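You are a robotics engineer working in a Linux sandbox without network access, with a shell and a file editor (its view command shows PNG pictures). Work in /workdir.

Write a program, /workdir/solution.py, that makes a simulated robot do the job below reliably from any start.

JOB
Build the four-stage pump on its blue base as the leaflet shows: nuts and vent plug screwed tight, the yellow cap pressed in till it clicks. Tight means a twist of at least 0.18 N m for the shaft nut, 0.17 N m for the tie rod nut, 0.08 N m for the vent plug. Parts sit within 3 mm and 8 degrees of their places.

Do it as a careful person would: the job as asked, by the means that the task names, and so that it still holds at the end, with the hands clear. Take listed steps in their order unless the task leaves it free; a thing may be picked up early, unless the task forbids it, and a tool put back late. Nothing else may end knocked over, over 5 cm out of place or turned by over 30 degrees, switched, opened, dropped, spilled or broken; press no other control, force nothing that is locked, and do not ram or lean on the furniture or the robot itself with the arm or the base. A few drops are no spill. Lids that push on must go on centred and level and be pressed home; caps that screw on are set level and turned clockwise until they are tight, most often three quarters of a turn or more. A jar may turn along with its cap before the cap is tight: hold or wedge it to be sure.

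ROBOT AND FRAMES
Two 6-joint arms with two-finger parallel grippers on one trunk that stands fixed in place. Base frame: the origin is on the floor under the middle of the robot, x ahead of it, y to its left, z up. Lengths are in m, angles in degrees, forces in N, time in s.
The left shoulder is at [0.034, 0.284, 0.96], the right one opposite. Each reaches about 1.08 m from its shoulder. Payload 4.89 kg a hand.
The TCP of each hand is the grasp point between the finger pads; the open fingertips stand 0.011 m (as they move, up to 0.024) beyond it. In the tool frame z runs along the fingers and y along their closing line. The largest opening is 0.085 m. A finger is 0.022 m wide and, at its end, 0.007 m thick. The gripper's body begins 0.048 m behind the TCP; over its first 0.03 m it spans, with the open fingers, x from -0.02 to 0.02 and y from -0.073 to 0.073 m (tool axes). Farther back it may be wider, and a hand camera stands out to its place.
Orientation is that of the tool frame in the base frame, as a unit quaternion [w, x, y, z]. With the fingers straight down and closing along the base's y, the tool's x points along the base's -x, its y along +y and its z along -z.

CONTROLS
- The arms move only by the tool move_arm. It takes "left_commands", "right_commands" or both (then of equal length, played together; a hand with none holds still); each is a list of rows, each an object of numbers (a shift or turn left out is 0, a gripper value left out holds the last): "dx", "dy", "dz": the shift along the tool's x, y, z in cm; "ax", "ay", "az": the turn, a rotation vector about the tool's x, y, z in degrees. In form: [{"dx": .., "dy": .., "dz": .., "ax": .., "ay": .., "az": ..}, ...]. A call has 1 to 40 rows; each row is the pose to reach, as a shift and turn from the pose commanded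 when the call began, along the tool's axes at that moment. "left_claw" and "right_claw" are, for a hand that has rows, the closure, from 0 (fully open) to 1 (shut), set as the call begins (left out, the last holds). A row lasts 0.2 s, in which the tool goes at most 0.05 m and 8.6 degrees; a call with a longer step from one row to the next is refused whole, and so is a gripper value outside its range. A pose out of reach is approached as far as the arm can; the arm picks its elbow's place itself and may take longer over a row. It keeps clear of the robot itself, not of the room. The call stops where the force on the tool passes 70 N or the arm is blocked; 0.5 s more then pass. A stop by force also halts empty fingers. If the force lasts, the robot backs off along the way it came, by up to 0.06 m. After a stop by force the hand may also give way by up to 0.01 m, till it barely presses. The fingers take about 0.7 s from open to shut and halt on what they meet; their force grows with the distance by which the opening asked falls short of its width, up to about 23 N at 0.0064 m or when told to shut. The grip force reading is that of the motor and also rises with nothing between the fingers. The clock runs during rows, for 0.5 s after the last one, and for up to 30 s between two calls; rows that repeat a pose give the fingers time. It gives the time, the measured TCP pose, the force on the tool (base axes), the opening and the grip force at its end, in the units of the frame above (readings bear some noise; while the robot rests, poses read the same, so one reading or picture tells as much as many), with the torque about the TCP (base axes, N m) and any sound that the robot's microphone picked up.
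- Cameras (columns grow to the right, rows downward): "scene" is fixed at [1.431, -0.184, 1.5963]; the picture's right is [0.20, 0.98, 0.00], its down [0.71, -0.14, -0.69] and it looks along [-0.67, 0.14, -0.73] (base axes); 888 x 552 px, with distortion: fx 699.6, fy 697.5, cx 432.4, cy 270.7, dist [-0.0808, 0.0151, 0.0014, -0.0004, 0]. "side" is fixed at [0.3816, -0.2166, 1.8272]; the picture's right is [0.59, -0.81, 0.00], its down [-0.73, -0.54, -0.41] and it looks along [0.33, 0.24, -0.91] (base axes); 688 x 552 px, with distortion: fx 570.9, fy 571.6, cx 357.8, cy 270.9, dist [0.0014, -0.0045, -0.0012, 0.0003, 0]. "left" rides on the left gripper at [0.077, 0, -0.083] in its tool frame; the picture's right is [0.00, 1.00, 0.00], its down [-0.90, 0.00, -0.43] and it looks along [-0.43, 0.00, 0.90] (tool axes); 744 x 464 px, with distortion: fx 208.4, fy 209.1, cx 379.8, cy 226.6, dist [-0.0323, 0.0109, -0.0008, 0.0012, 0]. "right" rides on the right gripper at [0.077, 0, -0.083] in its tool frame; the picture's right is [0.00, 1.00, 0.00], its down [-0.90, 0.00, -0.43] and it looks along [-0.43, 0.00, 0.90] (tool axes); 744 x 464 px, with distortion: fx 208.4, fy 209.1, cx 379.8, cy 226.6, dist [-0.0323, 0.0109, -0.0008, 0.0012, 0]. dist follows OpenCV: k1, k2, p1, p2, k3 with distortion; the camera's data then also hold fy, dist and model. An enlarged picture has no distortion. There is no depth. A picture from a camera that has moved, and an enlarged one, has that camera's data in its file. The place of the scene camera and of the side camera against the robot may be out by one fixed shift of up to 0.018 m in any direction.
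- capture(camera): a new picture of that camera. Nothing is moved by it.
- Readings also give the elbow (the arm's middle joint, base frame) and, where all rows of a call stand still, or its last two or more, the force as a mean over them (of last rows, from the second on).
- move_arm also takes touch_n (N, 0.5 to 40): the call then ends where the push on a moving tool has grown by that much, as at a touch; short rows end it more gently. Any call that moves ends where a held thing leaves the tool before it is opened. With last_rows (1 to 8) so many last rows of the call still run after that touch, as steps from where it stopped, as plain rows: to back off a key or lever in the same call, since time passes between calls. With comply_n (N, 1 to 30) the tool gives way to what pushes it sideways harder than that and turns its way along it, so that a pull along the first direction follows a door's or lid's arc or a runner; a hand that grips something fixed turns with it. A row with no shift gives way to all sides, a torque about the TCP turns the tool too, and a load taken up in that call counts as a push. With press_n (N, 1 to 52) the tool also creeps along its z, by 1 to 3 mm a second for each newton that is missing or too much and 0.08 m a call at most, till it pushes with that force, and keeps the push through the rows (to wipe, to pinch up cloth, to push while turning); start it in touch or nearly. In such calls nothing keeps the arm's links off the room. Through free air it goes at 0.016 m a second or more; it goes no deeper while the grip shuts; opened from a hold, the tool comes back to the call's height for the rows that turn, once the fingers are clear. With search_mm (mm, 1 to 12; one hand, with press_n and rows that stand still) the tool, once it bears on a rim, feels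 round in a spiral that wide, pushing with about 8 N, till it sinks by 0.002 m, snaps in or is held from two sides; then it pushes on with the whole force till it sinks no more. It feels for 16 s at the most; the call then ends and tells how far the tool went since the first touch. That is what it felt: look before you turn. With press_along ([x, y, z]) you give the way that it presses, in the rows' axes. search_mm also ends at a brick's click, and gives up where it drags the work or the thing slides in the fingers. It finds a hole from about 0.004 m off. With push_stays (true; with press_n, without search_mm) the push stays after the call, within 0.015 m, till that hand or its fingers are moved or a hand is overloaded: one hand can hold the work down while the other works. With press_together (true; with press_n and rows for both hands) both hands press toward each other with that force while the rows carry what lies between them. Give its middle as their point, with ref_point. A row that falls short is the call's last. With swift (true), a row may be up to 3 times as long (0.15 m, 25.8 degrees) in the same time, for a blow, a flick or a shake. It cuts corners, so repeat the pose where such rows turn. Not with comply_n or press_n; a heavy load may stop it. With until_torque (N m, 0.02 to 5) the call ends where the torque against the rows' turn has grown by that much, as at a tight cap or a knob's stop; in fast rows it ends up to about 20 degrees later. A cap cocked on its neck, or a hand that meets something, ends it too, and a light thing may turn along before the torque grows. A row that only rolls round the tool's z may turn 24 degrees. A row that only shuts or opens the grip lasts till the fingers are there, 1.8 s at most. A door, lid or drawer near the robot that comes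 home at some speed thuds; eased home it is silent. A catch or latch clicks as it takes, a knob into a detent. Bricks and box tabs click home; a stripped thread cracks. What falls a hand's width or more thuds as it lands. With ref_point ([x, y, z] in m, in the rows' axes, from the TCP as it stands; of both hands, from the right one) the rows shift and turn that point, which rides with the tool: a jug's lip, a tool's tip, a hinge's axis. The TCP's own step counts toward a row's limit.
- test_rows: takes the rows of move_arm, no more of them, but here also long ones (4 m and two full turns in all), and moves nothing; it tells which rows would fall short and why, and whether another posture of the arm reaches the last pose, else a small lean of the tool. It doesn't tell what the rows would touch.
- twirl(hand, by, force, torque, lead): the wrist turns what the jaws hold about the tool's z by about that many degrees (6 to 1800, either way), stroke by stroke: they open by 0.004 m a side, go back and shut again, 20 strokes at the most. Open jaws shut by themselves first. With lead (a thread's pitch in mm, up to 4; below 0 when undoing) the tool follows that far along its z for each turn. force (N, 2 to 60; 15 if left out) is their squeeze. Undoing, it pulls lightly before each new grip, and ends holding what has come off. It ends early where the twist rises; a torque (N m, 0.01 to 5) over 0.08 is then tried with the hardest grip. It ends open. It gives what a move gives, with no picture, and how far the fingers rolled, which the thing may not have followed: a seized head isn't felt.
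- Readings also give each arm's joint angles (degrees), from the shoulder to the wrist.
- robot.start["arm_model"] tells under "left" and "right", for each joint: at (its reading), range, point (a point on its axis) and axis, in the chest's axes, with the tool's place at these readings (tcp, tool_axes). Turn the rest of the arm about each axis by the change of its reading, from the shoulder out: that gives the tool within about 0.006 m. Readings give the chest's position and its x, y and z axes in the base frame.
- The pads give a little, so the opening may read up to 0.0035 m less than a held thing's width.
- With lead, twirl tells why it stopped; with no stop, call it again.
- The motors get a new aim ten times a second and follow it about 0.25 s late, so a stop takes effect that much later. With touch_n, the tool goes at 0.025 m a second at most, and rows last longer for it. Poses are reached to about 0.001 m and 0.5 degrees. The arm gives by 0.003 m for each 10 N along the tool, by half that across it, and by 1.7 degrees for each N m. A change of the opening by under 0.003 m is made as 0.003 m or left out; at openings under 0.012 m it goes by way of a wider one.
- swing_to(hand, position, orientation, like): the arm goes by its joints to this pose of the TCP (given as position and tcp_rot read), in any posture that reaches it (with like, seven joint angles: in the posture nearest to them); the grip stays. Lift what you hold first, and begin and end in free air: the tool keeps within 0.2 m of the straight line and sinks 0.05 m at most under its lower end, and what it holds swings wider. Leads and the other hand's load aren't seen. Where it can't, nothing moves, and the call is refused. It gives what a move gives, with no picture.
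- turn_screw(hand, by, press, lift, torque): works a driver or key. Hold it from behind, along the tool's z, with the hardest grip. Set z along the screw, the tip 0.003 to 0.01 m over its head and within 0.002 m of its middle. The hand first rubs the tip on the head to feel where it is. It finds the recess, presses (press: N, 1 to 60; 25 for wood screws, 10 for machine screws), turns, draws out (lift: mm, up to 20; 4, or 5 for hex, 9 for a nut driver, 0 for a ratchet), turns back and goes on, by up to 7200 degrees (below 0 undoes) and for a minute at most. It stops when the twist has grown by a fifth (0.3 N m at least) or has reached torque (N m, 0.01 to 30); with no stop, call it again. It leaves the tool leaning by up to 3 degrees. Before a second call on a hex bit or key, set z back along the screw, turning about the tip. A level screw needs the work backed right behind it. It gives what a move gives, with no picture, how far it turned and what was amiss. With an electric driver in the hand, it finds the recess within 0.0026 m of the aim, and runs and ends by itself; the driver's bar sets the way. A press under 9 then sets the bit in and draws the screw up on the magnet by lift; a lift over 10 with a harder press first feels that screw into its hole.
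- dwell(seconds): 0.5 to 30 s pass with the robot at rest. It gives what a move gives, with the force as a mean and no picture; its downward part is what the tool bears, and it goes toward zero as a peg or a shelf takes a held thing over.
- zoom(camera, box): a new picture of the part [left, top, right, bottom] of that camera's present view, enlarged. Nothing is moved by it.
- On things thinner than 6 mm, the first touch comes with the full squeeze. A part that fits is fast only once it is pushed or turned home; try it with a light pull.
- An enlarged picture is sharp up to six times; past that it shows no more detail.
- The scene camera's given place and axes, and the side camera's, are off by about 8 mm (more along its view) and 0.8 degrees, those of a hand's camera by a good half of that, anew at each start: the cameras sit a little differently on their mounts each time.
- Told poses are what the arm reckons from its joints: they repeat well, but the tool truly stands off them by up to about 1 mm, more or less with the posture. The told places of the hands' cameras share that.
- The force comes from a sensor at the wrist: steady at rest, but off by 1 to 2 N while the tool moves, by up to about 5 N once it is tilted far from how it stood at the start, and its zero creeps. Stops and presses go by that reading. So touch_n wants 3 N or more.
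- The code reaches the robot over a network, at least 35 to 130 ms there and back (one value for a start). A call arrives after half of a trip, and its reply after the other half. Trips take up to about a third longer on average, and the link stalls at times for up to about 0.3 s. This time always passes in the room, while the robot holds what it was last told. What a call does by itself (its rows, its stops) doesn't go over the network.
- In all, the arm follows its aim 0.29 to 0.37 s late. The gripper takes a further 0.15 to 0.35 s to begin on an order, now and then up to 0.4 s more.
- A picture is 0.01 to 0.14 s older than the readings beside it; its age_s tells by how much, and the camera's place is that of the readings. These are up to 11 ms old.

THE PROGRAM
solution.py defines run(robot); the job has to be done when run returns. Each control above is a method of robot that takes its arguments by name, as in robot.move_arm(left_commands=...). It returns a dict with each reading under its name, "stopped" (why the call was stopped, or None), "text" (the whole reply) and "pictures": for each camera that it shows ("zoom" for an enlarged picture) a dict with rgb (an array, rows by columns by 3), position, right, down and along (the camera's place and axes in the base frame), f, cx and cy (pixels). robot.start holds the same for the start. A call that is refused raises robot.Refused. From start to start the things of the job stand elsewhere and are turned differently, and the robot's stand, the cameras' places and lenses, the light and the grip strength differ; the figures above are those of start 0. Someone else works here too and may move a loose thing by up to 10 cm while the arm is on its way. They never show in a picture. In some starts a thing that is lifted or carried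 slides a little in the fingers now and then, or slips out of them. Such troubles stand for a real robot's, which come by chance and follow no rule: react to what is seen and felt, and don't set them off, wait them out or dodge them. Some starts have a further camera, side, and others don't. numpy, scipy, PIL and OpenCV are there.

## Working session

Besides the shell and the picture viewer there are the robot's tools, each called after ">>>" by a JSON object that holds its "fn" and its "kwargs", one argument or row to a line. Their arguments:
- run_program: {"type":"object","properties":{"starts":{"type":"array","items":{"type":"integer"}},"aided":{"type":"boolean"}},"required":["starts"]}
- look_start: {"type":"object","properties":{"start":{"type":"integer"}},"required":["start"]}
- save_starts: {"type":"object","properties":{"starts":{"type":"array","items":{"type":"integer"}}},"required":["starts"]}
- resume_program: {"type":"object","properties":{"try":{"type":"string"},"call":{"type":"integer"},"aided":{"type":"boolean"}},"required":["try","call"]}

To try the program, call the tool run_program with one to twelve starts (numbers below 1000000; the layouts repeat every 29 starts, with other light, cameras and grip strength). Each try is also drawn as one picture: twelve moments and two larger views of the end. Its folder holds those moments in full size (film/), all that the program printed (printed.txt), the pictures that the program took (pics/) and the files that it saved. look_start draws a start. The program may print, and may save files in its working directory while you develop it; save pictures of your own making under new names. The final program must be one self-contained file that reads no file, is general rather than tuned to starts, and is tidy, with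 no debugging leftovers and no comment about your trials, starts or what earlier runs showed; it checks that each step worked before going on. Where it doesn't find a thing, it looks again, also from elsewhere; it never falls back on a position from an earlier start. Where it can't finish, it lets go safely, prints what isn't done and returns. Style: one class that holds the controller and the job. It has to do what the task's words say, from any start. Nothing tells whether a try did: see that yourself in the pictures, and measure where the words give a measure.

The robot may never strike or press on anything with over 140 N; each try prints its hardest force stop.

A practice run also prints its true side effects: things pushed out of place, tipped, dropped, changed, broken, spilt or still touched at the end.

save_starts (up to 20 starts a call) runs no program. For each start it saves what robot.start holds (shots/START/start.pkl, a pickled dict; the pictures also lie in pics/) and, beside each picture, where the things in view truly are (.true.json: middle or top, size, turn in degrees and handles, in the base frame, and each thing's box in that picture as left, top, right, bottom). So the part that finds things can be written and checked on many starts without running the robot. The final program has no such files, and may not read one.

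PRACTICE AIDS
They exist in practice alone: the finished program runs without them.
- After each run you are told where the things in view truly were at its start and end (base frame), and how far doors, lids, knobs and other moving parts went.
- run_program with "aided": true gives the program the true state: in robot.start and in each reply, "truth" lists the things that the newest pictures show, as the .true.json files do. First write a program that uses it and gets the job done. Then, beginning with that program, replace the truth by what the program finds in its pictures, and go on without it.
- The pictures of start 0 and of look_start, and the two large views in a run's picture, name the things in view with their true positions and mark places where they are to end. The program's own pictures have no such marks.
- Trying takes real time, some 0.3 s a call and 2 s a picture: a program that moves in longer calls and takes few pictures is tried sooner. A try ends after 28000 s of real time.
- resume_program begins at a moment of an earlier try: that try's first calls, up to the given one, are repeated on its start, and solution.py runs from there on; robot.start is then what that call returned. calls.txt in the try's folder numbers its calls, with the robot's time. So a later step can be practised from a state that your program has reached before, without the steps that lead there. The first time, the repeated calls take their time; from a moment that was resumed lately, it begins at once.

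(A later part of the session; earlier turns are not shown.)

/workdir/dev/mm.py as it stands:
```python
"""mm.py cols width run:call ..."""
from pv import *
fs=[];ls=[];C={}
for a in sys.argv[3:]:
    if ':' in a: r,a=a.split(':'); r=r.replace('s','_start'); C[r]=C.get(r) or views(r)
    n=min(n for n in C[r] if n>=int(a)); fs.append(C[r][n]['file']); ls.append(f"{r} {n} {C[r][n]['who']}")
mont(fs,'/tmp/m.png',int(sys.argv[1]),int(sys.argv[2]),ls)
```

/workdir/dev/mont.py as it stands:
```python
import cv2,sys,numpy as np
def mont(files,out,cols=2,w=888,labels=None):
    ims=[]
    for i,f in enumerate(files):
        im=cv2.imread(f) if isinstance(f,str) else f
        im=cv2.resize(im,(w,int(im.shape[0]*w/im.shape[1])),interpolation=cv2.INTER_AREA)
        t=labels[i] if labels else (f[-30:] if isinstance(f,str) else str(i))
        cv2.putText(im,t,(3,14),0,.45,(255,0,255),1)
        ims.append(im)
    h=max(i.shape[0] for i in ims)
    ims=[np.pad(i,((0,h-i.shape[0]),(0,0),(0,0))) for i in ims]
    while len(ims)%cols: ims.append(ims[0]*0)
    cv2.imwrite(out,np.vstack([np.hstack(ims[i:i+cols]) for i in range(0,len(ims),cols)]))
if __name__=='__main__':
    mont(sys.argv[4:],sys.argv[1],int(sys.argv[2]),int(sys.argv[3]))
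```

```bash
cd /workdir && cat dev/lg.sh dev/tail.py dev/x6.py dev/mock.py && bash dev/lg.sh 027_start59 | cut -c1-220 | tail -70
```

```text
#!/bin/bash
grep -vE "^  |^STEP|forced drop" /workdir/runs/$1/log.txt | tr -s ' ' | sed -E 's/discharge head|shaft nut|tie rod nut|vent plug|impeller|sleeve|chamber//; s/score 0\./s/; s/([0-9])\.[0-9]*([] ])/\1\2/g; s/ call / /; s/EXAMINE/EX/; s/(PLAN [a-z]* +)\[[^]]*\] [01] /\1/' | cut -c1-130


# ---------------------------------------------------------------- development harness
import pickle, time, traceback, sys, os
np.set_printoptions(precision=2, suppress=True, linewidth=200)
LOG = []; T0 = time.time()
def log(*a):
    with open('log.txt', 'a') as f: print(*a, f'@{time.time()-T0:.0f}' if a[0].startswith('  ') else '', file=f)
def P6(M): return np.r_[M[:3, 3], turn_of(M)]
class Dev(PumpBuilder):
    n = 0; npic = 0
    def call(self, control, **k):
        o = super().call(control, **k); self.n += 1; h = self.hand
        who = [f.name for f in traceback.extract_stack()[:-1] if f.name not in ('move', 'call', 'look', 'travel', 'grip', 'wrapper', 'send', 'hover', 'look_round', 'roll')][-1]
        extra = [l[:150] for l in o['text'].split('\n') if not l.startswith(('left_', 'right_', 'chest', 't:', 'right joints', 'left joints'))]
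        if control == 'zoom':
            pic = dict(o['pictures']['zoom']); self.npic += 1
            cv2.imwrite(f'v{self.n:03d}.jpg', pic.pop('rgb')[..., ::-1], [cv2.IMWRITE_JPEG_QUALITY, 95, cv2.IMWRITE_JPEG_SAMPLING_FACTOR, cv2.IMWRITE_JPEG_SAMPLING_FACTOR_444]) if SAVE else pic.pop('rgb')
            LOG.append(dict(pic, n=self.n, k=self.npic, who=who, hand=h, tool=self.measured(), mount=self.mounts[h].copy(), bench=self.bench, step=len(self.fitted), base=self.bases.get(h), gap=self.gap,
                            held=self.held and (self.held.kind.name, self.held.pose.copy()), truth=o.get('truth')))
            log(f'  {self.n} {who} zoom')
        else:
            opts = ' '.join(f'{a.split("_")[-1] if "claw" in a else a}={round(b, 2) if isinstance(b, float) else b}' for a, b in k.items() if not a.endswith(('commands', 'along')))
            log(f"  {self.n} t{o['t']} {who} {h[0]} {len(k.get(h + '_commands', []))} {opts} {coordinates(self.measured()).round(1).tolist()} F{o[h + '_force']} T{o[h + '_wrist_torque'][2]} gap {self.gap:.1f}", *extra)
        return o
    def keep(self):
        st = {k: v for k, v in self.__dict__.items() if k not in ('robot', 'readings')}
        st.update(places=list(self.places.values()), fitted=len(self.fitted), tight={STEPS.index(k) for k in self.tight})
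        def enc(v):
            if isinstance(v, Part): return ('Part', dict(v.__dict__, kind=v.kind.name))
            if isinstance(v, list): return [enc(x) for x in v]
            return v
        STATES[self.n] = pickle.dumps({k: enc(v) for k, v in st.items()})
    def load(self, raw):
        def dec(v):
            if isinstance(v, tuple) and v[0] == 'Part': return Part(**dict(v[1], kind=next(k for k in KINDS if k.name == v[1]['kind'])))
            if isinstance(v, list): return [dec(x) for x in v]
            return v
        self.__dict__.update({k: dec(v) for k, v in pickle.loads(raw).items()})
        self.fitted = self.places[:self.fitted]; self.places = dict(zip(STEPS, self.places)); self.tight = {STEPS[k] for k in self.tight}
    def fit(self, step):
        self.keep(); log(f'STEP {len(self.fitted)} {step.kind.name} at call {self.n}')
        try: return super().fit(step)
        except Hitch as e:
            log('HITCH', len(self.fitted), step.kind.name, 'call', self.n, type(e).__name__, e)
            self.lost = getattr(self, 'lost', 0) + ('none is' in str(e))
            if self.lost > 1: raise SystemError('lost')
            raise
    def pick(self, plan):
        log('PLAN', plan.hand, plan.part.kind.name, P6(plan.part.pose), f'{plan.part.score:.2f}', 'take', coordinates(plan.take)[3:], 'goal', plan.goal is not None and P6(plan.goal))
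        return super().pick(plan)
    def nudge(self, part):
        n = self.n; super().nudge(part); log('NUDGE', part.kind.name, 'calls', n, self.n, part.middle, coordinates(self.aim))
    def has_slid(self):
        old = self.held.pose.copy(); r = super().has_slid()
        if r: log('SLID', self.held.kind.name, 'call', self.n, (self.held.pose - old)[:3, 3], turn_of(self.held.pose @ inv(old)), f'{self.held.score:.2f}')
        return r
    def glance(self, step, rest):
        r = super().glance(step, rest)
        if not r: log('GLANCE failed', step.kind.name, 'call', self.n)
        return r
    def gauge(self, step):
        r = super().gauge(step); log('GAUGE', step.kind.name, 'call', self.n, round(r, 2)); return r
    def examine(self, kind, point, level):
        r = super().examine(kind, point, level); LOG[-1].update(kind=kind.name, P=point, level=level); p = self.loose[-1] if self.loose else None
        log('EXAMINE', kind.name, 'call', self.n, point, level, r, *((p.pose[:3, 3], f'tilt {tilt_of(p.pose):.0f} score {p.score:.2f} level {p.level:.1f}') if r else ())); return r
    def move_base(self, base, hands):
        log('BASE', 'call', self.n, self.hand, P6(base)); super().move_base(base, hands)
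    def survey(self):
        super().survey()
        for h in HANDS: log('CAL', h, P6(self.mounts[h]), f'bench {self.benches[h]:.2f}')
        log('LOOSE', {k.name: (sum(p.kind is k and p.sure for p in self.loose), sum(p.kind is k and not p.sure for p in self.loose)) for k in KINDS}, round(min(p.score for p in self.loose if p.sure), 2))
STATES = {}
SAVE = True
RESUME = None
def run(robot):
    d = Job(robot)
    try:
        if RESUME:
            import zlib, base64; d.load(zlib.decompress(base64.b64decode(RESUME)))
        d.build()
    except SystemError as e: print('harness stop', e)
    except Exception:
        traceback.print_exc(file=sys.stdout); log(traceback.format_exc())
    finally:
        import gzip
        pickle.dump(LOG, open('views.pkl', 'wb')); pickle.dump(STATES, gzip.open('states.pkl.gz', 'wb'))
        print('fitted', len(d.fitted), 'calls', d.n, 't', d.readings['t'], 'cpu', round(time.process_time()))
Job = Dev
class Job(Dev):
    """forced drops near and over the pump"""
    FIRST=0; LAST=12; P=0.5; D=(5,100); dropped=()
    def insert(self,step):
        rng=np.random.default_rng(int(abs(self.mounts['left'][0,3])*1e4)+len(self.fitted)+SEED)
        if len(self.fitted)>=self.FIRST and len(self.fitted) not in self.dropped and rng.random()<self.P:
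            self.dropped=(*self.dropped,len(self.fitted))
            seat=self.seat(step); L=self.leaves(self.hand,step,0,[placing(turned(seat,y),self.held.pose) for y in range(0,360,360 if step.kind is HEAD else 10)])[0]
            goal=within_reach(self.hand,shifted(L,((seat-L@self.held.pose)[2,3]+step.entry+18-step.seat[2])*UP))
            W=[];self.move=lambda *g,**k:W.extend(g);self.travel(goal);del self.move;poses=W; d=rng.uniform(*self.D)
            i=next(i for i,p in enumerate(poses) if apart(p,goal)<=d and p[2,3]>880); a,b=poses[max(i-1,0)],poses[i]
            f=(apart(a,goal)-d)/max(apart(a,b),1e-6); P=shifted(a,(b-a)[:3,3]*min(max(f,0),1))
            self.move(*poses[:i],P); log('DROP',step.kind.name,'call',self.n,(inv(self.base)@self.measured()@self.held.pose)[:3,3].round())
            self.release(SNUG); self.call('dwell',seconds=1.0); raise Hitch('forced drop')
        super().insert(step)
    def fit(self,step):
        if len(self.fitted)>=self.LAST: raise SystemError('end')
        super().fit(step)
SEED=0
class Job(Job):
    def sweep(self): return itertools.islice(super().sweep(),12)
    def persist(self,name,action):
        import io
        with contextlib.redirect_stdout(io.StringIO()): super().persist(name,action)
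    def fit(self,step):
        if getattr(self,'lost',0): raise SystemError('lost')
        super().fit(step)
from pv import *
import gzip
def builder(run='013_start11',at=0):
    S=pickle.load(gzip.open(f'/workdir/runs/{run}/states.pkl.gz'));st=pickle.loads(S[sorted(S)[at]])
    class R: start=pickle.load(open('/workdir/shots/0/start.pkl','rb'))
    b=PumpBuilder(R);b.mat=st['mat'];b.bases=st['bases'];b.benches=st['benches'];b.aims=st['aims'];b.hand=st['hand']
    b.clutter=st['clutter'] if 'clutter' in st else st['fixtures'][~b.on_plate(st['fixtures']*(1,1,0)+(0,0,740),20)]
    b.loose=[Part(**dict(v[1],kind=KIND[v[1]['kind']])) for v in st['loose']]
    return b
if __name__=='__main__':
  for run in sys.argv[1:]:
    b=builder(run);print(run,P6(b.base))
    for step in STEPS:
        t=time.time();S=b.stances(step);o=''
        for _ in range(3):
            parts=[p for p in b.loose if p.kind is step.kind and p.score>.65]
            if plan:=b.direct_plan(step,parts,S): break
            plan=b.relay_plan(parts,S[0][0],lambda p:b.direct_plan(step,[p],S));o+=f' relay {plan.hand} {plan.part.pose[:2,3]} lean {lean_of(plan.take):.0f} -> {plan.goal[:3,3]}'
            b.hand=plan.hand;b.forget(plan.part);b.loose.append(Part(step.kind,plan.goal))
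        b.hand=plan.hand;b.forget(plan.part);held=inv(plan.take)@plan.part.pose
        L=b.leaves(b.hand,step,0,[placing(turned(b.seat(step),y),held) for y in range(0,360,360 if step.kind is HEAD else 10)])
        print(step.kind.name,plan.hand,coordinates(L[0])[3:],'lift',round((L[0]@held-b.seat(step))[2,3]),'room',round(clearance(b.hand,L[0],2*step.kind.radius+SNUG,(O:=b.obstacles())[O[:,2]>(L[0]@held)[2,3]+step.kind.grip+.5]),1),o,round(time.time()-t,1))
        b.fitted.append(b.places[step])
SLID  148 [ 0 0 -0] [-0 0 0 ] 0 
SLID  150 [ 0 -0 -0 ] [-0 -1 0 ] 0 
SLID  152 [-0 0 0] [ 0 1 -0 ] 0 
EX  167 [725 -96 749] 0 True [706 -92 769] tilt 90 s74 level 0 
PLAN right  take [-0 0] goal [ 766 -154 769 46 80 -47] 
EX  189 [ 784 -153 749] 0 True [ 766 -154 769] tilt 90 s75 level 0 
PLAN right  take [-0 0] goal [706 -94 769 -64 70 59] 
EX  211 [725 -94 749] 0 True [705 -94 769] tilt 90 s77 level 0 
PLAN right  take [-0 0] goal [ 773 -174 769 -76 64 76] 
EX  233 [ 794 -173 749] 0 True [ 773 -174 769] tilt 90 s76 level 0 
PLAN right  take [1 0] goal [706 -94 769 -61 73 61] 
EX  255 [726 -92 749] 0 True [706 -94 769] tilt 90 s77 level 0 
PLAN right  take [-0 0] goal [ 768 -153 769 53 77 -54] 
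EX  277 [ 787 -153 749] 0 True [ 767 -153 769] tilt 90 s74 level 0 
NUDGE  calls 277 282 [ 684 -175 751 ] [ 685 -174 781 0 0] 
HITCH 2  282 Hitch no hand can bring it to its place 
EX  292 [ 669 -210 749] 0 True [ 666 -209 739] tilt 0 s91 level 0 
PLAN right  take [47 0 ] goal False 
SLID  301 [0 0 2] [ 0 -0 -0 ] 0 
PLAN right  take [-0 0] goal False 
HITCH 3  316 Hitch it slipped out of the fingers 
EX  326 [664 51 749] 0 True [663 51 739] tilt 0 s96 level 0 
PLAN right  take [-0 0] goal False 
SLID  335 [0 0 2] [ 0 0 -0 ] 0 
PLAN left  take [-0 2] goal False 
SLID  351 [-0 0 1] [ 0 -0 0 ] 0 
EX  368 [ 665 -278 749] 0 True [ 662 -277 739] tilt 0 s86 level 0 
PLAN right  take [-1 0 ] goal False 
DROP  376 [ -7 -1 186] 
GAUGE  383 6 
GAUGE  387 6 
GAUGE  391 7 
GAUGE  395 6 
HITCH 5  395 Misfit it is caught over its seat 
BASE 401 right [834 0 739 0 0 0] 
GAUGE  405 6 
GAUGE  409 7 
GAUGE  413 7 
GAUGE  417 6 
HITCH 5  417 Misfit it is caught over its seat 
BASE 423 right [834 0 739 0 0 0] 
GAUGE  427 6 
GAUGE  431 7 
GAUGE  435 7 
GAUGE  439 6 
HITCH 5  439 Misfit it is caught over its seat 
BASE 445 right [834 0 739 0 0 0] 
GAUGE  449 7 
GAUGE  453 7 
GAUGE  457 6 
GAUGE  461 7 
HITCH 5  461 Misfit it is caught over its seat 
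BASE 467 right [834 0 739 0 0 0] 
GAUGE  471 6 
GAUGE  475 6 
GAUGE  479 6 
GAUGE  483 6 
HITCH 5  483 Misfit it is caught over its seat 
BASE 489 right [834 0 739 0 0 0] 
GAUGE  493 6 
GAUGE  497 7 
GAUGE  501 6 
GAUGE  505 6 
HITCH 5  505 Misfit it is caught over its seat 
BASE 511 right [834 0 739 0 0 -0] 
GAUGE  515 6 
GAUGE  519 6 
GAUGE  523 6 
GAUGE  527 6 
HITCH 5  527 Misfit it is caught over its seat 
```

```bash
cd /workdir && grep -vE "^  " runs/027_start59/log.txt | sed -n 1,60p | cut -c1-230; cat dev/t5.py; cat dev/pv.py | head -60
```

```text
BASE call 28 right [834.72  -0.04 740.     0.     0.     0.02] 
BASE call 44 right [834.75   0.07 739.86   0.     0.     0.06] 
BASE call 61 left [834.71  -0.13 739.65   0.     0.     0.02] 
CAL left [-6.24  0.64 -7.04  0.24  0.6   0.21] bench 739.65 
CAL right [ -2.21  -0.21 -12.89  -0.24  -0.05   0.28] bench 739.86 
LOOSE {'chamber': (4, 0), 'discharge head': (1, 0), 'impeller': (4, 0), 'shaft nut': (np.int64(1), 0), 'cap': (np.int64(1), 0), 'tie rod nut': (np.int64(2), 0), 'vent plug': (1, 0), 'sleeve': (4, 1)} 0.73 
STEP 0 impeller at call 61 
PLAN left impeller [927.49 292.89 740.     0.     0.     0.  ] 0.99 take [-0.  0.] goal False 
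STEP 1 sleeve at call 74 
PLAN left sleeve [932.75 223.47 740.     0.     0.     0.  ] 0.98 take [-0.  0.] goal False 
DROP sleeve call 82 [-13.   0. 162.] 
HITCH 1 sleeve call 84 Hitch forced drop 
STEP 1 sleeve at call 84 
GAUGE sleeve call 89 inf 
EXAMINE sleeve call 99 [754.44 106.   749.65] 0 True [749.28 105.59 747.98] tilt 90 score 0.95 level 0.0 
PLAN left sleeve [642.   263.56 740.     0.     0.     0.  ] 0.98 take [-0.  0.] goal False 
STEP 2 chamber at call 112 
PLAN left chamber [ 781.5  -139.69  740.      0.      0.      0.  ] 0.91 take [-0.  0.] goal False 
DROP chamber call 120 [-59.   0. 161.] 
HITCH 2 chamber call 122 Hitch forced drop 
STEP 2 chamber at call 122 
GAUGE chamber call 127 inf 
EXAMINE chamber call 137 [703.7   23.85 749.65] 0 True [703.02  24.27 770.04] tilt 166 score 0.94 level 0.0 
PLAN right chamber [ 703.02   24.27  770.04  136.8  -112.19   20.81] 0.94 take [-47.27 -38.45] goal [706.09 -94.83 769.86 -86.17 -38.87 -53.25] 
SLID chamber call 148 [ 0.52  0.21 -0.16] [-0.    0.75  0.  ] 0.85 
SLID chamber call 150 [ 0.8  -0.07 -0.7 ] [-0.   -1.37  0.  ] 0.86 
SLID chamber call 152 [-0.68  0.14  0.57] [ 0.    1.42 -0.  ] 0.89 
EXAMINE chamber call 167 [725.27 -96.02 749.86] 0 True [706.48 -92.81 769.74] tilt 90 score 0.74 level 0.0 
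PLAN right chamber [706.48 -92.81 769.74   0.38  89.59  -0.38] 0.74 take [-0.  0.] goal [ 766.58 -154.43  769.74   46.88   80.42  -47.21] 
EXAMINE chamber call 189 [ 784.81 -153.15  749.86] 0 True [ 766.03 -154.44  769.86] tilt 90 score 0.75 level 0.0 
PLAN right chamber [ 766.03 -154.44  769.86   -3.55   89.64   -3.05] 0.75 take [-0.  0.] goal [706.15 -94.84 769.86 -64.11  70.53  59.07] 
EXAMINE chamber call 211 [725.67 -94.96 749.86] 0 True [705.65 -94.81 769.74] tilt 90 score 0.77 level 0.0 
PLAN right chamber [705.65 -94.81 769.74   0.08  89.69  -0.08] 0.77 take [-0.  0.] goal [ 773.89 -174.84  769.74  -76.26   64.1    76.67] 
EXAMINE chamber call 233 [ 794.46 -173.43  749.86] 0 True [ 773.5  -174.4   769.74] tilt 90 score 0.76 level 0.0 
PLAN right chamber [ 773.5  -174.4   769.74   -0.58   89.7     0.59] 0.76 take [1. 0.] goal [706.04 -94.82 769.74 -61.47  73.59  61.79] 
EXAMINE chamber call 255 [726.62 -92.51 749.86] 0 True [706.23 -94.96 769.74] tilt 90 score 0.77 level 0.0 
PLAN right chamber [706.23 -94.96 769.74  -0.3   89.67   0.31] 0.77 take [-0.  0.] goal [ 768.17 -153.69  769.74   53.85   77.46  -54.16] 
EXAMINE chamber call 277 [ 787.47 -153.53  749.86] 0 True [ 767.42 -153.06  769.74] tilt 90 score 0.74 level 0.0 
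NUDGE chamber calls 277 282 [ 684.59 -175.01  751.  ] [ 685.18 -174.04  781.96    0.11    0.06] 
HITCH 2 chamber call 282 Hitch no hand can bring it to its place 
STEP 2 chamber at call 282 
EXAMINE chamber call 292 [ 669.59 -210.13  749.86] 0 True [ 666.62 -209.22  739.86] tilt 0 score 0.91 level 0.0 
PLAN right chamber [ 666.62 -209.22  739.86   -0.     -0.   -102.85] 0.91 take [47.15  0.  ] goal False 
SLID chamber call 301 [0.1  0.01 2.33] [ 0.   -0.08 -0.  ] 0.95 
STEP 3 impeller at call 307 
PLAN right impeller [656.8   77.16 740.     0.     0.     0.  ] 0.99 take [-0.  0.] goal False 
HITCH 3 impeller call 316 Hitch it slipped out of the fingers 
STEP 3 impeller at call 316 
EXAMINE impeller call 326 [664.92  51.7  749.86] 0 True [663.83  51.55 739.86] tilt 0 score 0.96 level 0.0 
PLAN right impeller [663.83  51.55 739.86   0.     0.    -0.  ] 0.96 take [-0.  0.] goal False 
SLID impeller call 335 [0.59 0.   2.14] [ 0.    0.55 -0.  ] 0.92 
STEP 4 sleeve at call 341 
PLAN left sleeve [929.61 119.82 740.     0.     0.     0.  ] 0.98 take [-0.  2.] goal False 
SLID sleeve call 351 [-0.15  0.05  1.09] [ 0.   -0.07  0.  ] 0.97 
STEP 5 chamber at call 357 
EXAMINE chamber call 368 [ 665.47 -278.13  749.86] 0 True [ 662.4  -277.31  739.86] tilt 0 score 0.86 level 0.0 
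PLAN right chamber [ 662.4  -277.31  739.86    0.      0.    -51.43] 0.86 take [-1.43  0.  ] goal False 
DROP chamber call 376 [ -7.  -1. 186.] 
HITCH 5 chamber call 378 Hitch forced drop 
STEP 5 chamber at call 378 
from mock import *
b=builder('023_start38',-1);b.fitted=list(b.places.values())[:12]
L=views('023_start38');p=identify([V(L[n]) for n in (319,321,323)],SHAFT_NUT,L[323]['P'],L[323]['bench']);p.rest_on(b.bench);b.forget(p);b.loose.append(p)
print([(q.kind.name,q.pose[:2,3].round(),q.sure) for q in b.loose if apart(q.pose,p.pose)<150], 'clutter near',(norm(b.clutter-p.middle,axis=1)<80).sum())
O=b.obstacles(p)
for t,l in handlings(p): print(coordinates(t)[3:],l,[round(clearance(h,t,40,O),1) for h in HANDS],[round(arm_line(h,t)[1]) for h in HANDS])
t=time.time();h,s,e=next(b.nudges(p));print('NUDGE',h,coordinates(s),coordinates(e),p.middle,time.time()-t)
"""helpers to look at a run's views"""
import sys,pickle,glob,json,time,os
sys.path.insert(0,'/workdir/dev')
exec('\n'.join(open(f).read() for f in sorted(glob.glob('/workdir/src/*.py'))))
from mont import mont
np.set_printoptions(precision=2,suppress=True,linewidth=200)
KIND={k.name:k for k in KINDS}
def P6(M): return np.r_[M[:3,3],turn_of(M)]
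def views(run):
    L=pickle.load(open(f'/workdir/runs/{run}/views.pkl','rb'));fs=sorted(glob.glob(f'/workdir/runs/{run}/pics/*zoom*.png'))
    for l in L:
        j=f'/workdir/runs/{run}/v{l["n"]:03d}.jpg'
        l['file']=j if os.path.exists(j) else fs[l['k']-1] if l['k']<=len(fs) else None
    return {l['n']:l for l in L}
def V(l):
    return View(dict(l,rgb=cv2.imread(l['file'])[...,::-1]),l['mount'],l['tool'],l['gap'])
def draw(l,v,pts,im=None,col=(0,0,255)):
    im=cv2.imread(l['file']) if im is None else im
    for p in v.project(pts): cv2.circle(im,(int(round(p[0]*8)),int(round(p[1]*8))),8,col,-1,cv2.LINE_AA,3)
    return im
if __name__=='__main__':
    L=views(sys.argv[1]);ns=[min(n for n in L if n>=int(a)) for a in sys.argv[4:]]
    mont([L[n]['file'] for n in ns],'/tmp/m.png',int(sys.argv[2]),int(sys.argv[3]),[f"{n} {L[n]['who']}" for n in ns])
```

```bash
cd /workdir/dev && python3 mm.py 3 520 027s59:167 027s59:189 027s59:211 027s59:381 027s59:383 027s59:387 && grep -E "^  (38[0-9]|39[0-5]) " ../runs/027_start59/log.txt | cut -c1-200
```

```text
  380 t883.6 gauge r 1 claw=0.0 [834.5, 0.2, 913.4, -45.3, -0.1] F[-0.4, -0.2, 0.4] T0.01 gap 85.1 @990
  381 gauge zoom @991
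  382 t888.0 gauge r 17  [835.0, 0.5, 912.7, 44.9, 0.0] F[-0.5, 0.4, 0.5] T0.02 gap 85.1 @993
  383 gauge zoom @995
  384 t890.6 gauge r 5  [835.0, 0.5, 912.8, 44.9, 0.0] F[-1.0, 0.1, 0.2] T0.02 gap 85.1 @998
  385 gauge zoom @999
  386 t894.8 gauge r 16  [834.6, -0.3, 912.9, -44.7, -0.0] F[-0.3, 0.0, -0.1] T0.01 gap 85.1 @1001
  387 gauge zoom @1002
  388 t897.5 gauge r 5  [834.7, -0.2, 913.0, -45.0, 0.2] F[0.0, 0.2, 0.4] T0.0 gap 85.1 @1005
  389 gauge zoom @1007
  390 t901.8 gauge r 17  [834.8, 0.0, 913.3, 45.1, -0.1] F[-0.4, -0.6, 0.4] T0.01 gap 85.1 @1009
  391 gauge zoom @1010
  392 t904.5 gauge r 5  [834.9, -0.1, 912.3, 45.0, -0.0] F[-0.9, 0.3, 0.0] T0.01 gap 85.1 @1013
  393 gauge zoom @1014
  394 t908.8 gauge r 17  [834.7, 0.2, 912.8, -45.0, 0.1] F[-0.9, -0.1, 0.6] T0.01 gap 85.1 @1017
  395 gauge zoom @1018
```

View /tmp/m.png

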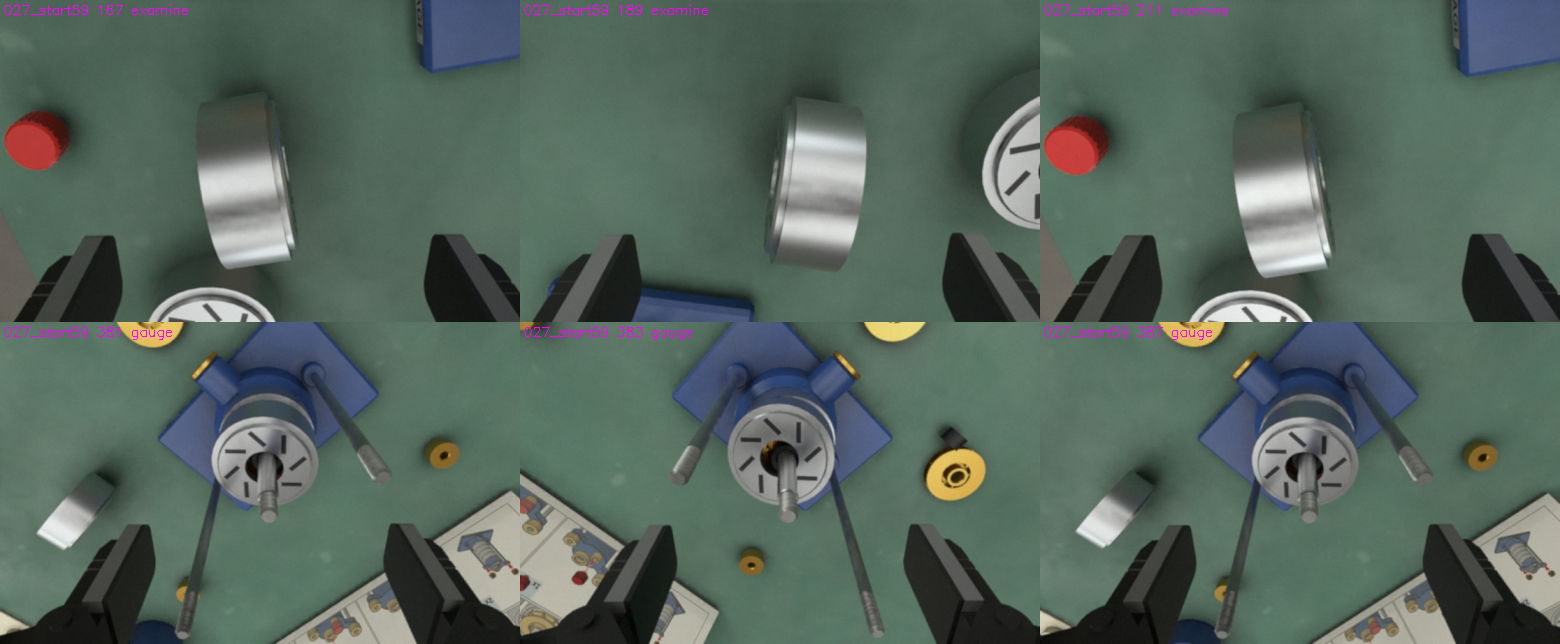

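```bash
cd /workdir && for s in 60 66; do echo == $s; grep -vE "^  |^STEP|^BASE|^CAL" runs/027_start$s/log.txt | cut -c1-170 | awk 'NR<=22'; done
```

```text
== 60
LOOSE {'chamber': (4, 0), 'discharge head': (1, 0), 'impeller': (4, 1), 'shaft nut': (np.int64(1), 0), 'cap': (np.int64(1), 0), 'tie rod nut': (np.int64(2), 0), 'vent plu
PLAN left impeller [723.78 241.63 740.     0.     0.     0.  ] 0.99 take [-0.  0.] goal False 
DROP impeller call 69 [-99.  -0. 162.] 
HITCH 0 impeller call 71 Hitch forced drop 
EXAMINE impeller call 81 [733.52  98.88 749.66] 0 True [735.83  98.2  739.66] tilt 0 score 0.96 level 0.0 
PLAN left impeller [867.28 431.61 740.     0.     0.     0.  ] 0.98 take [-0.  0.] goal False 
PLAN left sleeve [910.32 103.65 740.     0.     0.     0.  ] 0.99 take [-130.    0.] goal False 
DROP sleeve call 103 [ 62.   8. 161.] 
HITCH 1 sleeve call 105 Hitch forced drop 
EXAMINE sleeve call 115 [900.59 105.69 749.66] 0 True [901.36 105.42 739.66] tilt 0 score 0.99 level 0.0 
PLAN left sleeve [671.2  116.21 740.     0.     0.     0.  ] 0.98 take [-0.  0.] goal False 
PLAN left chamber [807.11 -37.35 740.     0.     0.     0.  ] 0.96 take [-0.  0.] goal False 
DROP chamber call 138 [-77.  -0. 162.] 
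HITCH 2 chamber call 140 Hitch forced drop 
EXAMINE chamber call 150 [712.78 -78.43 749.66] 0 True [711.16 -71.72 739.66] tilt 0 score 0.95 level 0.0 
PLAN left chamber [711.16 -71.72 739.66   0.     0.   102.86] 0.95 take [2.86 0.  ] goal False 
PLAN left impeller [910.21 228.52 740.     0.     0.     0.  ] 0.97 take [-0.  0.] goal False 
PLAN left sleeve [656.56 347.94 740.     0.     0.     0.  ] 0.98 take [-0.  0.] goal False 
PLAN right chamber [945.23 -95.32 740.     0.     0.     0.  ] 0.98 take [-0. 10.] goal False 
HITCH 5 chamber call 199 Hitch it slipped out of the fingers 
EXAMINE chamber call 209 [943.66 -89.54 749.85] 0 True [937.99 -87.98 739.85] tilt 0 score 0.90 level 0.0 
PLAN right chamber [937.99 -87.98 739.85   0.     0.   154.28] 0.90 take [ 4.28 10.  ] goal False 
== 66
LOOSE {'chamber': (4, 0), 'discharge head': (1, 0), 'impeller': (4, 0), 'shaft nut': (np.int64(1), 0), 'cap': (np.int64(1), 0), 'tie rod nut': (np.int64(2), 0), 'vent plu
PLAN left impeller [942.57 407.57 740.     0.     0.     0.  ] 0.97 take [-0.  0.] goal False 
PLAN left sleeve [780.89 358.82 740.     0.     0.     0.  ] 1.00 take [-0.  0.] goal False 
DROP sleeve call 82 [-64.   1. 162.] 
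HITCH 1 sleeve call 84 Hitch forced drop 
EXAMINE sleeve call 94 [767.7   49.69 750.07] 0 True [769.97  50.41 740.07] tilt 0 score 0.91 level 0.0 
PLAN left sleeve [690.9   65.58 740.     0.     0.     0.  ] 0.99 take [-0.  0.] goal False 
PLAN left chamber [689.83 -29.74 740.     0.     0.     0.  ] 0.89 take [-0.  0.] goal False 
PLAN left impeller [679.   160.86 740.     0.     0.     0.  ] 0.96 take [-0.  0.] goal False 
DROP impeller call 128 [-31.  -1. 174.] 
HITCH 3 impeller call 130 Hitch forced drop 
GAUGE impeller call 135 inf 
EXAMINE impeller call 145 [696.58  15.83 750.07] 0 True [694.9   15.   740.07] tilt 0 score 0.92 level 0.0 
PLAN left impeller [669.64 363.46 740.     0.     0.     0.  ] 0.95 take [-0.  0.] goal False 
PLAN left sleeve [893.66 478.95 740.     0.     0.     0.  ] 0.98 take [-0.  0.] goal False 
DROP sleeve call 166 [-95.   0. 161.] 
HITCH 4 sleeve call 168 Hitch forced drop 
EXAMINE sleeve call 178 [730.03  60.47 750.07] 0 True [730.64  60.32 740.07] tilt 0 score 0.94 level 0.0 
PLAN left sleeve [795.15 318.87 740.     0.     0.     0.  ] 0.96 take [-0.  0.] goal False 
PLAN right chamber [ 784.21 -223.36  740.      0.      0.      0.  ] 1.00 take [-0.  4.] goal False 
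PLAN left impeller [810.84 199.64 740.     0.     0.     0.  ] 0.95 take [-0.  0.] goal False 
DROP impeller call 214 [-47.   1. 167.] 
```

```bash
cd /workdir && for s in 61 63 69; do echo == $s; grep -vE "^  |^STEP|^BASE|^CAL|^SLID|^LOOSE" runs/027_start$s/log.txt | cut -c1-150 | tr -s ' ' | awk '/caught/{c++} c<1' | tail -19; done
```

```text
== 61
PLAN left chamber [705.85 -78.07 769.13 0.22 90.15 -0.22] 0.80 take [-0. 0.] goal [709.86 1.16 769.13 -76.5 64.51 76.3 ] 
EXAMINE chamber call 226 [729.28 -0.39 749.19] 0 True [709.74 1.31 769.07] tilt 90 score 0.83 level 0.0 
PLAN left chamber [709.74 1.31 769.07 0.39 90.01 -0.39] 0.83 take [-1. 0.] goal [740.1 -95. 769.07 -69.66 69.05 69.65] 
EXAMINE chamber call 252 [758.15 -97.45 749.19] 0 True [740.15 -95.34 769.11] tilt 90 score 0.79 level 0.0 
PLAN left chamber [740.15 -95.34 769.11 -0.41 90.11 0.41] 0.79 take [1. 0.] goal [670.42 -61.48 769.11 -46.42 81.17 46.33] 
EXAMINE chamber call 276 [688.04 -62.97 749.19] 0 True [668.46 -60.59 769.22] tilt 90 score 0.74 level 0.0 
PLAN left chamber [668.46 -60.59 769.22 0.85 90.39 -0.85] 0.74 take [-1. 0.] goal [ 763.06 -108.44 769.22 -97.85 45.72 97.18] 
EXAMINE chamber call 299 [ 784.43 -107.06 749.07] 0 True [ 763.87 -108.62 769.06] tilt 90 score 0.91 level 0.0 
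PLAN right chamber [ 763.87 -108.62 769.06 3.03 89.94 3.17] 0.91 take [-0. 0.] goal [715.08 -76.42 769.06 -97.02 49.29 100.22] 
EXAMINE chamber call 321 [733.78 -76.89 749.07] 0 True [715.58 -76.22 768.98] tilt 90 score 0.87 level 0.0 
NUDGE chamber calls 321 326 [ 762.09 -188.95 751. ] [ 762.43 -187.76 781.91 -0.11 0. ] 
HITCH 2 chamber call 326 Hitch no hand can bring it to its place 
EXAMINE chamber call 336 [ 756.43 -226.9 749.07] 0 True [ 756.5 -223.71 739.07] tilt 0 score 0.96 level 0.0 
PLAN right chamber [ 756.5 -223.71 739.07 0. 0. -51.43] 0.96 take [-1.43 4. ] goal False 
GLANCE failed chamber call 349 
GAUGE chamber call 354 8.65 
GAUGE chamber call 358 8.18 
GAUGE chamber call 362 8.78 
GAUGE chamber call 366 8.45 
== 63
EXAMINE chamber call 160 [879. -32.66 749.56] 0 False 
EXAMINE chamber call 170 [ 783.97 -303.11 749.56] 0 False 
EXAMINE chamber call 176 [919.3 87.55 749.56] 0 False 
EXAMINE chamber call 182 [856.3 103.89 749.56] 0 False 
EXAMINE chamber call 188 [926.3 124.89 749.56] 0 False 
EXAMINE chamber call 194 [884.3 134.22 749.56] 0 False 
EXAMINE chamber call 200 [ 765.3 -297.45 749.56] 0 False 
EXAMINE chamber call 210 [948.76 32.87 749.56] 0 False 
EXAMINE chamber call 216 [966.1 46.2 749.56] 0 False 
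EXAMINE chamber call 222 [834.72 49.54 808.86] 49.3 False 
EXAMINE chamber call 228 [834.72 49.54 858.56] 82.0 True [840.59 51.27 852.83] tilt 68 score 0.92 level 85.5 
NUDGE chamber calls 228 228 [830.41 51.66 856.98] [834.81 49.42 933.73 100.11 0.07] 
HITCH 2 chamber call 228 Hitch no hand can bring it to its place 
PLAN left chamber [ 691.57 -133.91 740. 0. 0. 0. ] 1.00 take [-0. 0.] goal False 
GLANCE failed chamber call 248 
GAUGE chamber call 253 98.1 
GAUGE chamber call 265 98.08 
GAUGE chamber call 277 98.5 
GAUGE chamber call 289 99.09 
== 69
PLAN left impeller [773.11 159.97 740. 0. 0. 0. ] 0.98 take [-0. 0.] goal False 
DROP impeller call 69 [-38. -0. 174.] 
HITCH 0 impeller call 71 Hitch forced drop 
GAUGE impeller call 76 inf 
EXAMINE impeller call 88 [757.23 44.04 749.97] 0 False 
EXAMINE impeller call 100 [885.35 150.21 797.97] 38 False 
PLAN left impeller [791.76 391.05 740. 0. 0. 0. ] 0.98 take [-0. 0.] goal False 
GLANCE failed impeller call 113 
GAUGE impeller call 118 7.31 
GAUGE impeller call 122 7.04 
GAUGE impeller call 126 6.76 
GAUGE impeller call 130 6.76 
```

```bash
cd /workdir/dev && grep -vE "^  |^STEP|^BASE|^CAL|^SLID|^LOOSE" ../runs/027_start60/log.txt | cut -c1-150 | tr -s ' ' | tail -32 | head -14;  grep -vE "^  |^STEP|^BASE|^CAL|^SLID|^LOOSE" ../runs/027_start61/log.txt | cut -c1-150 | tr -s ' ' | head -12; python3 mm.py 3 520 027s60:115 027s66:94 027s63:226 027s63:228 027s69:74 027s69:98
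```

```text
EXAMINE chamber call 228 [932.34 -86.7 749.85] 0 True [926.79 -84.8 739.85] tilt 0 score 0.94 level 0.0 
PLAN right chamber [926.79 -84.8 739.85 0. 0. -51.43] 0.94 take [-1.43 10. ] goal False 
PLAN left impeller [723.02 48.58 740. 0. 0. 0. ] 0.97 take [50. 0.] goal False 
PLAN left sleeve [735.83 350.81 740. 0. 0. 0. ] 0.97 take [-0. 0.] goal False 
DROP sleeve call 265 [-52. 1. 162.] 
HITCH 7 sleeve call 267 Hitch forced drop 
GAUGE sleeve call 272 inf 
EXAMINE sleeve call 282 [944.31 164.67 749.66] 0 False 
EXAMINE sleeve call 288 [944.31 28.67 749.66] 0 False 
EXAMINE sleeve call 302 [843.15 165.6 749.66] 0 False 
EXAMINE sleeve call 308 [843.15 31.01 749.66] 0 False 
EXAMINE sleeve call 314 [835.01 99.6 852.96] 93.3 False 
NUDGE sleeve calls 314 314 [901.36 105.42 745.16] [835. 99.4 927.73 99.95 -0.04] 
HITCH 7 sleeve call 314 Hitch no hand can bring it to its place 
PLAN left impeller [774.65 176.82 740. 0. 0. 0. ] 0.98 take [-0. 0.] goal False 
PLAN left sleeve [708.1 33.37 740. 0. 0. 0. ] 0.96 take [-0. 0.] goal False 
DROP sleeve call 82 [ -9. 0. 161.] 
HITCH 1 sleeve call 84 Hitch forced drop 
GAUGE sleeve call 89 inf 
EXAMINE sleeve call 99 [999.36 -17.2 749.19] 0 False 
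EXAMINE sleeve call 105 [999.36 117.38 749.19] 0 False 
EXAMINE sleeve call 119 [902.53 -17.72 749.19] 0 False 
EXAMINE sleeve call 125 [901.12 118.28 749.19] 0 False 
EXAMINE sleeve call 131 [834.9 50.35 808.49] 49.3 True [832.57 52.41 795.91] tilt 90 score 0.59 level 48.5 
NUDGE sleeve calls 131 131 [836.31 48.37 795.91] [835. 50.28 883.39 -99.91 -0.07] 
HITCH 1 sleeve call 131 Hitch no hand can bring it to its place 
```

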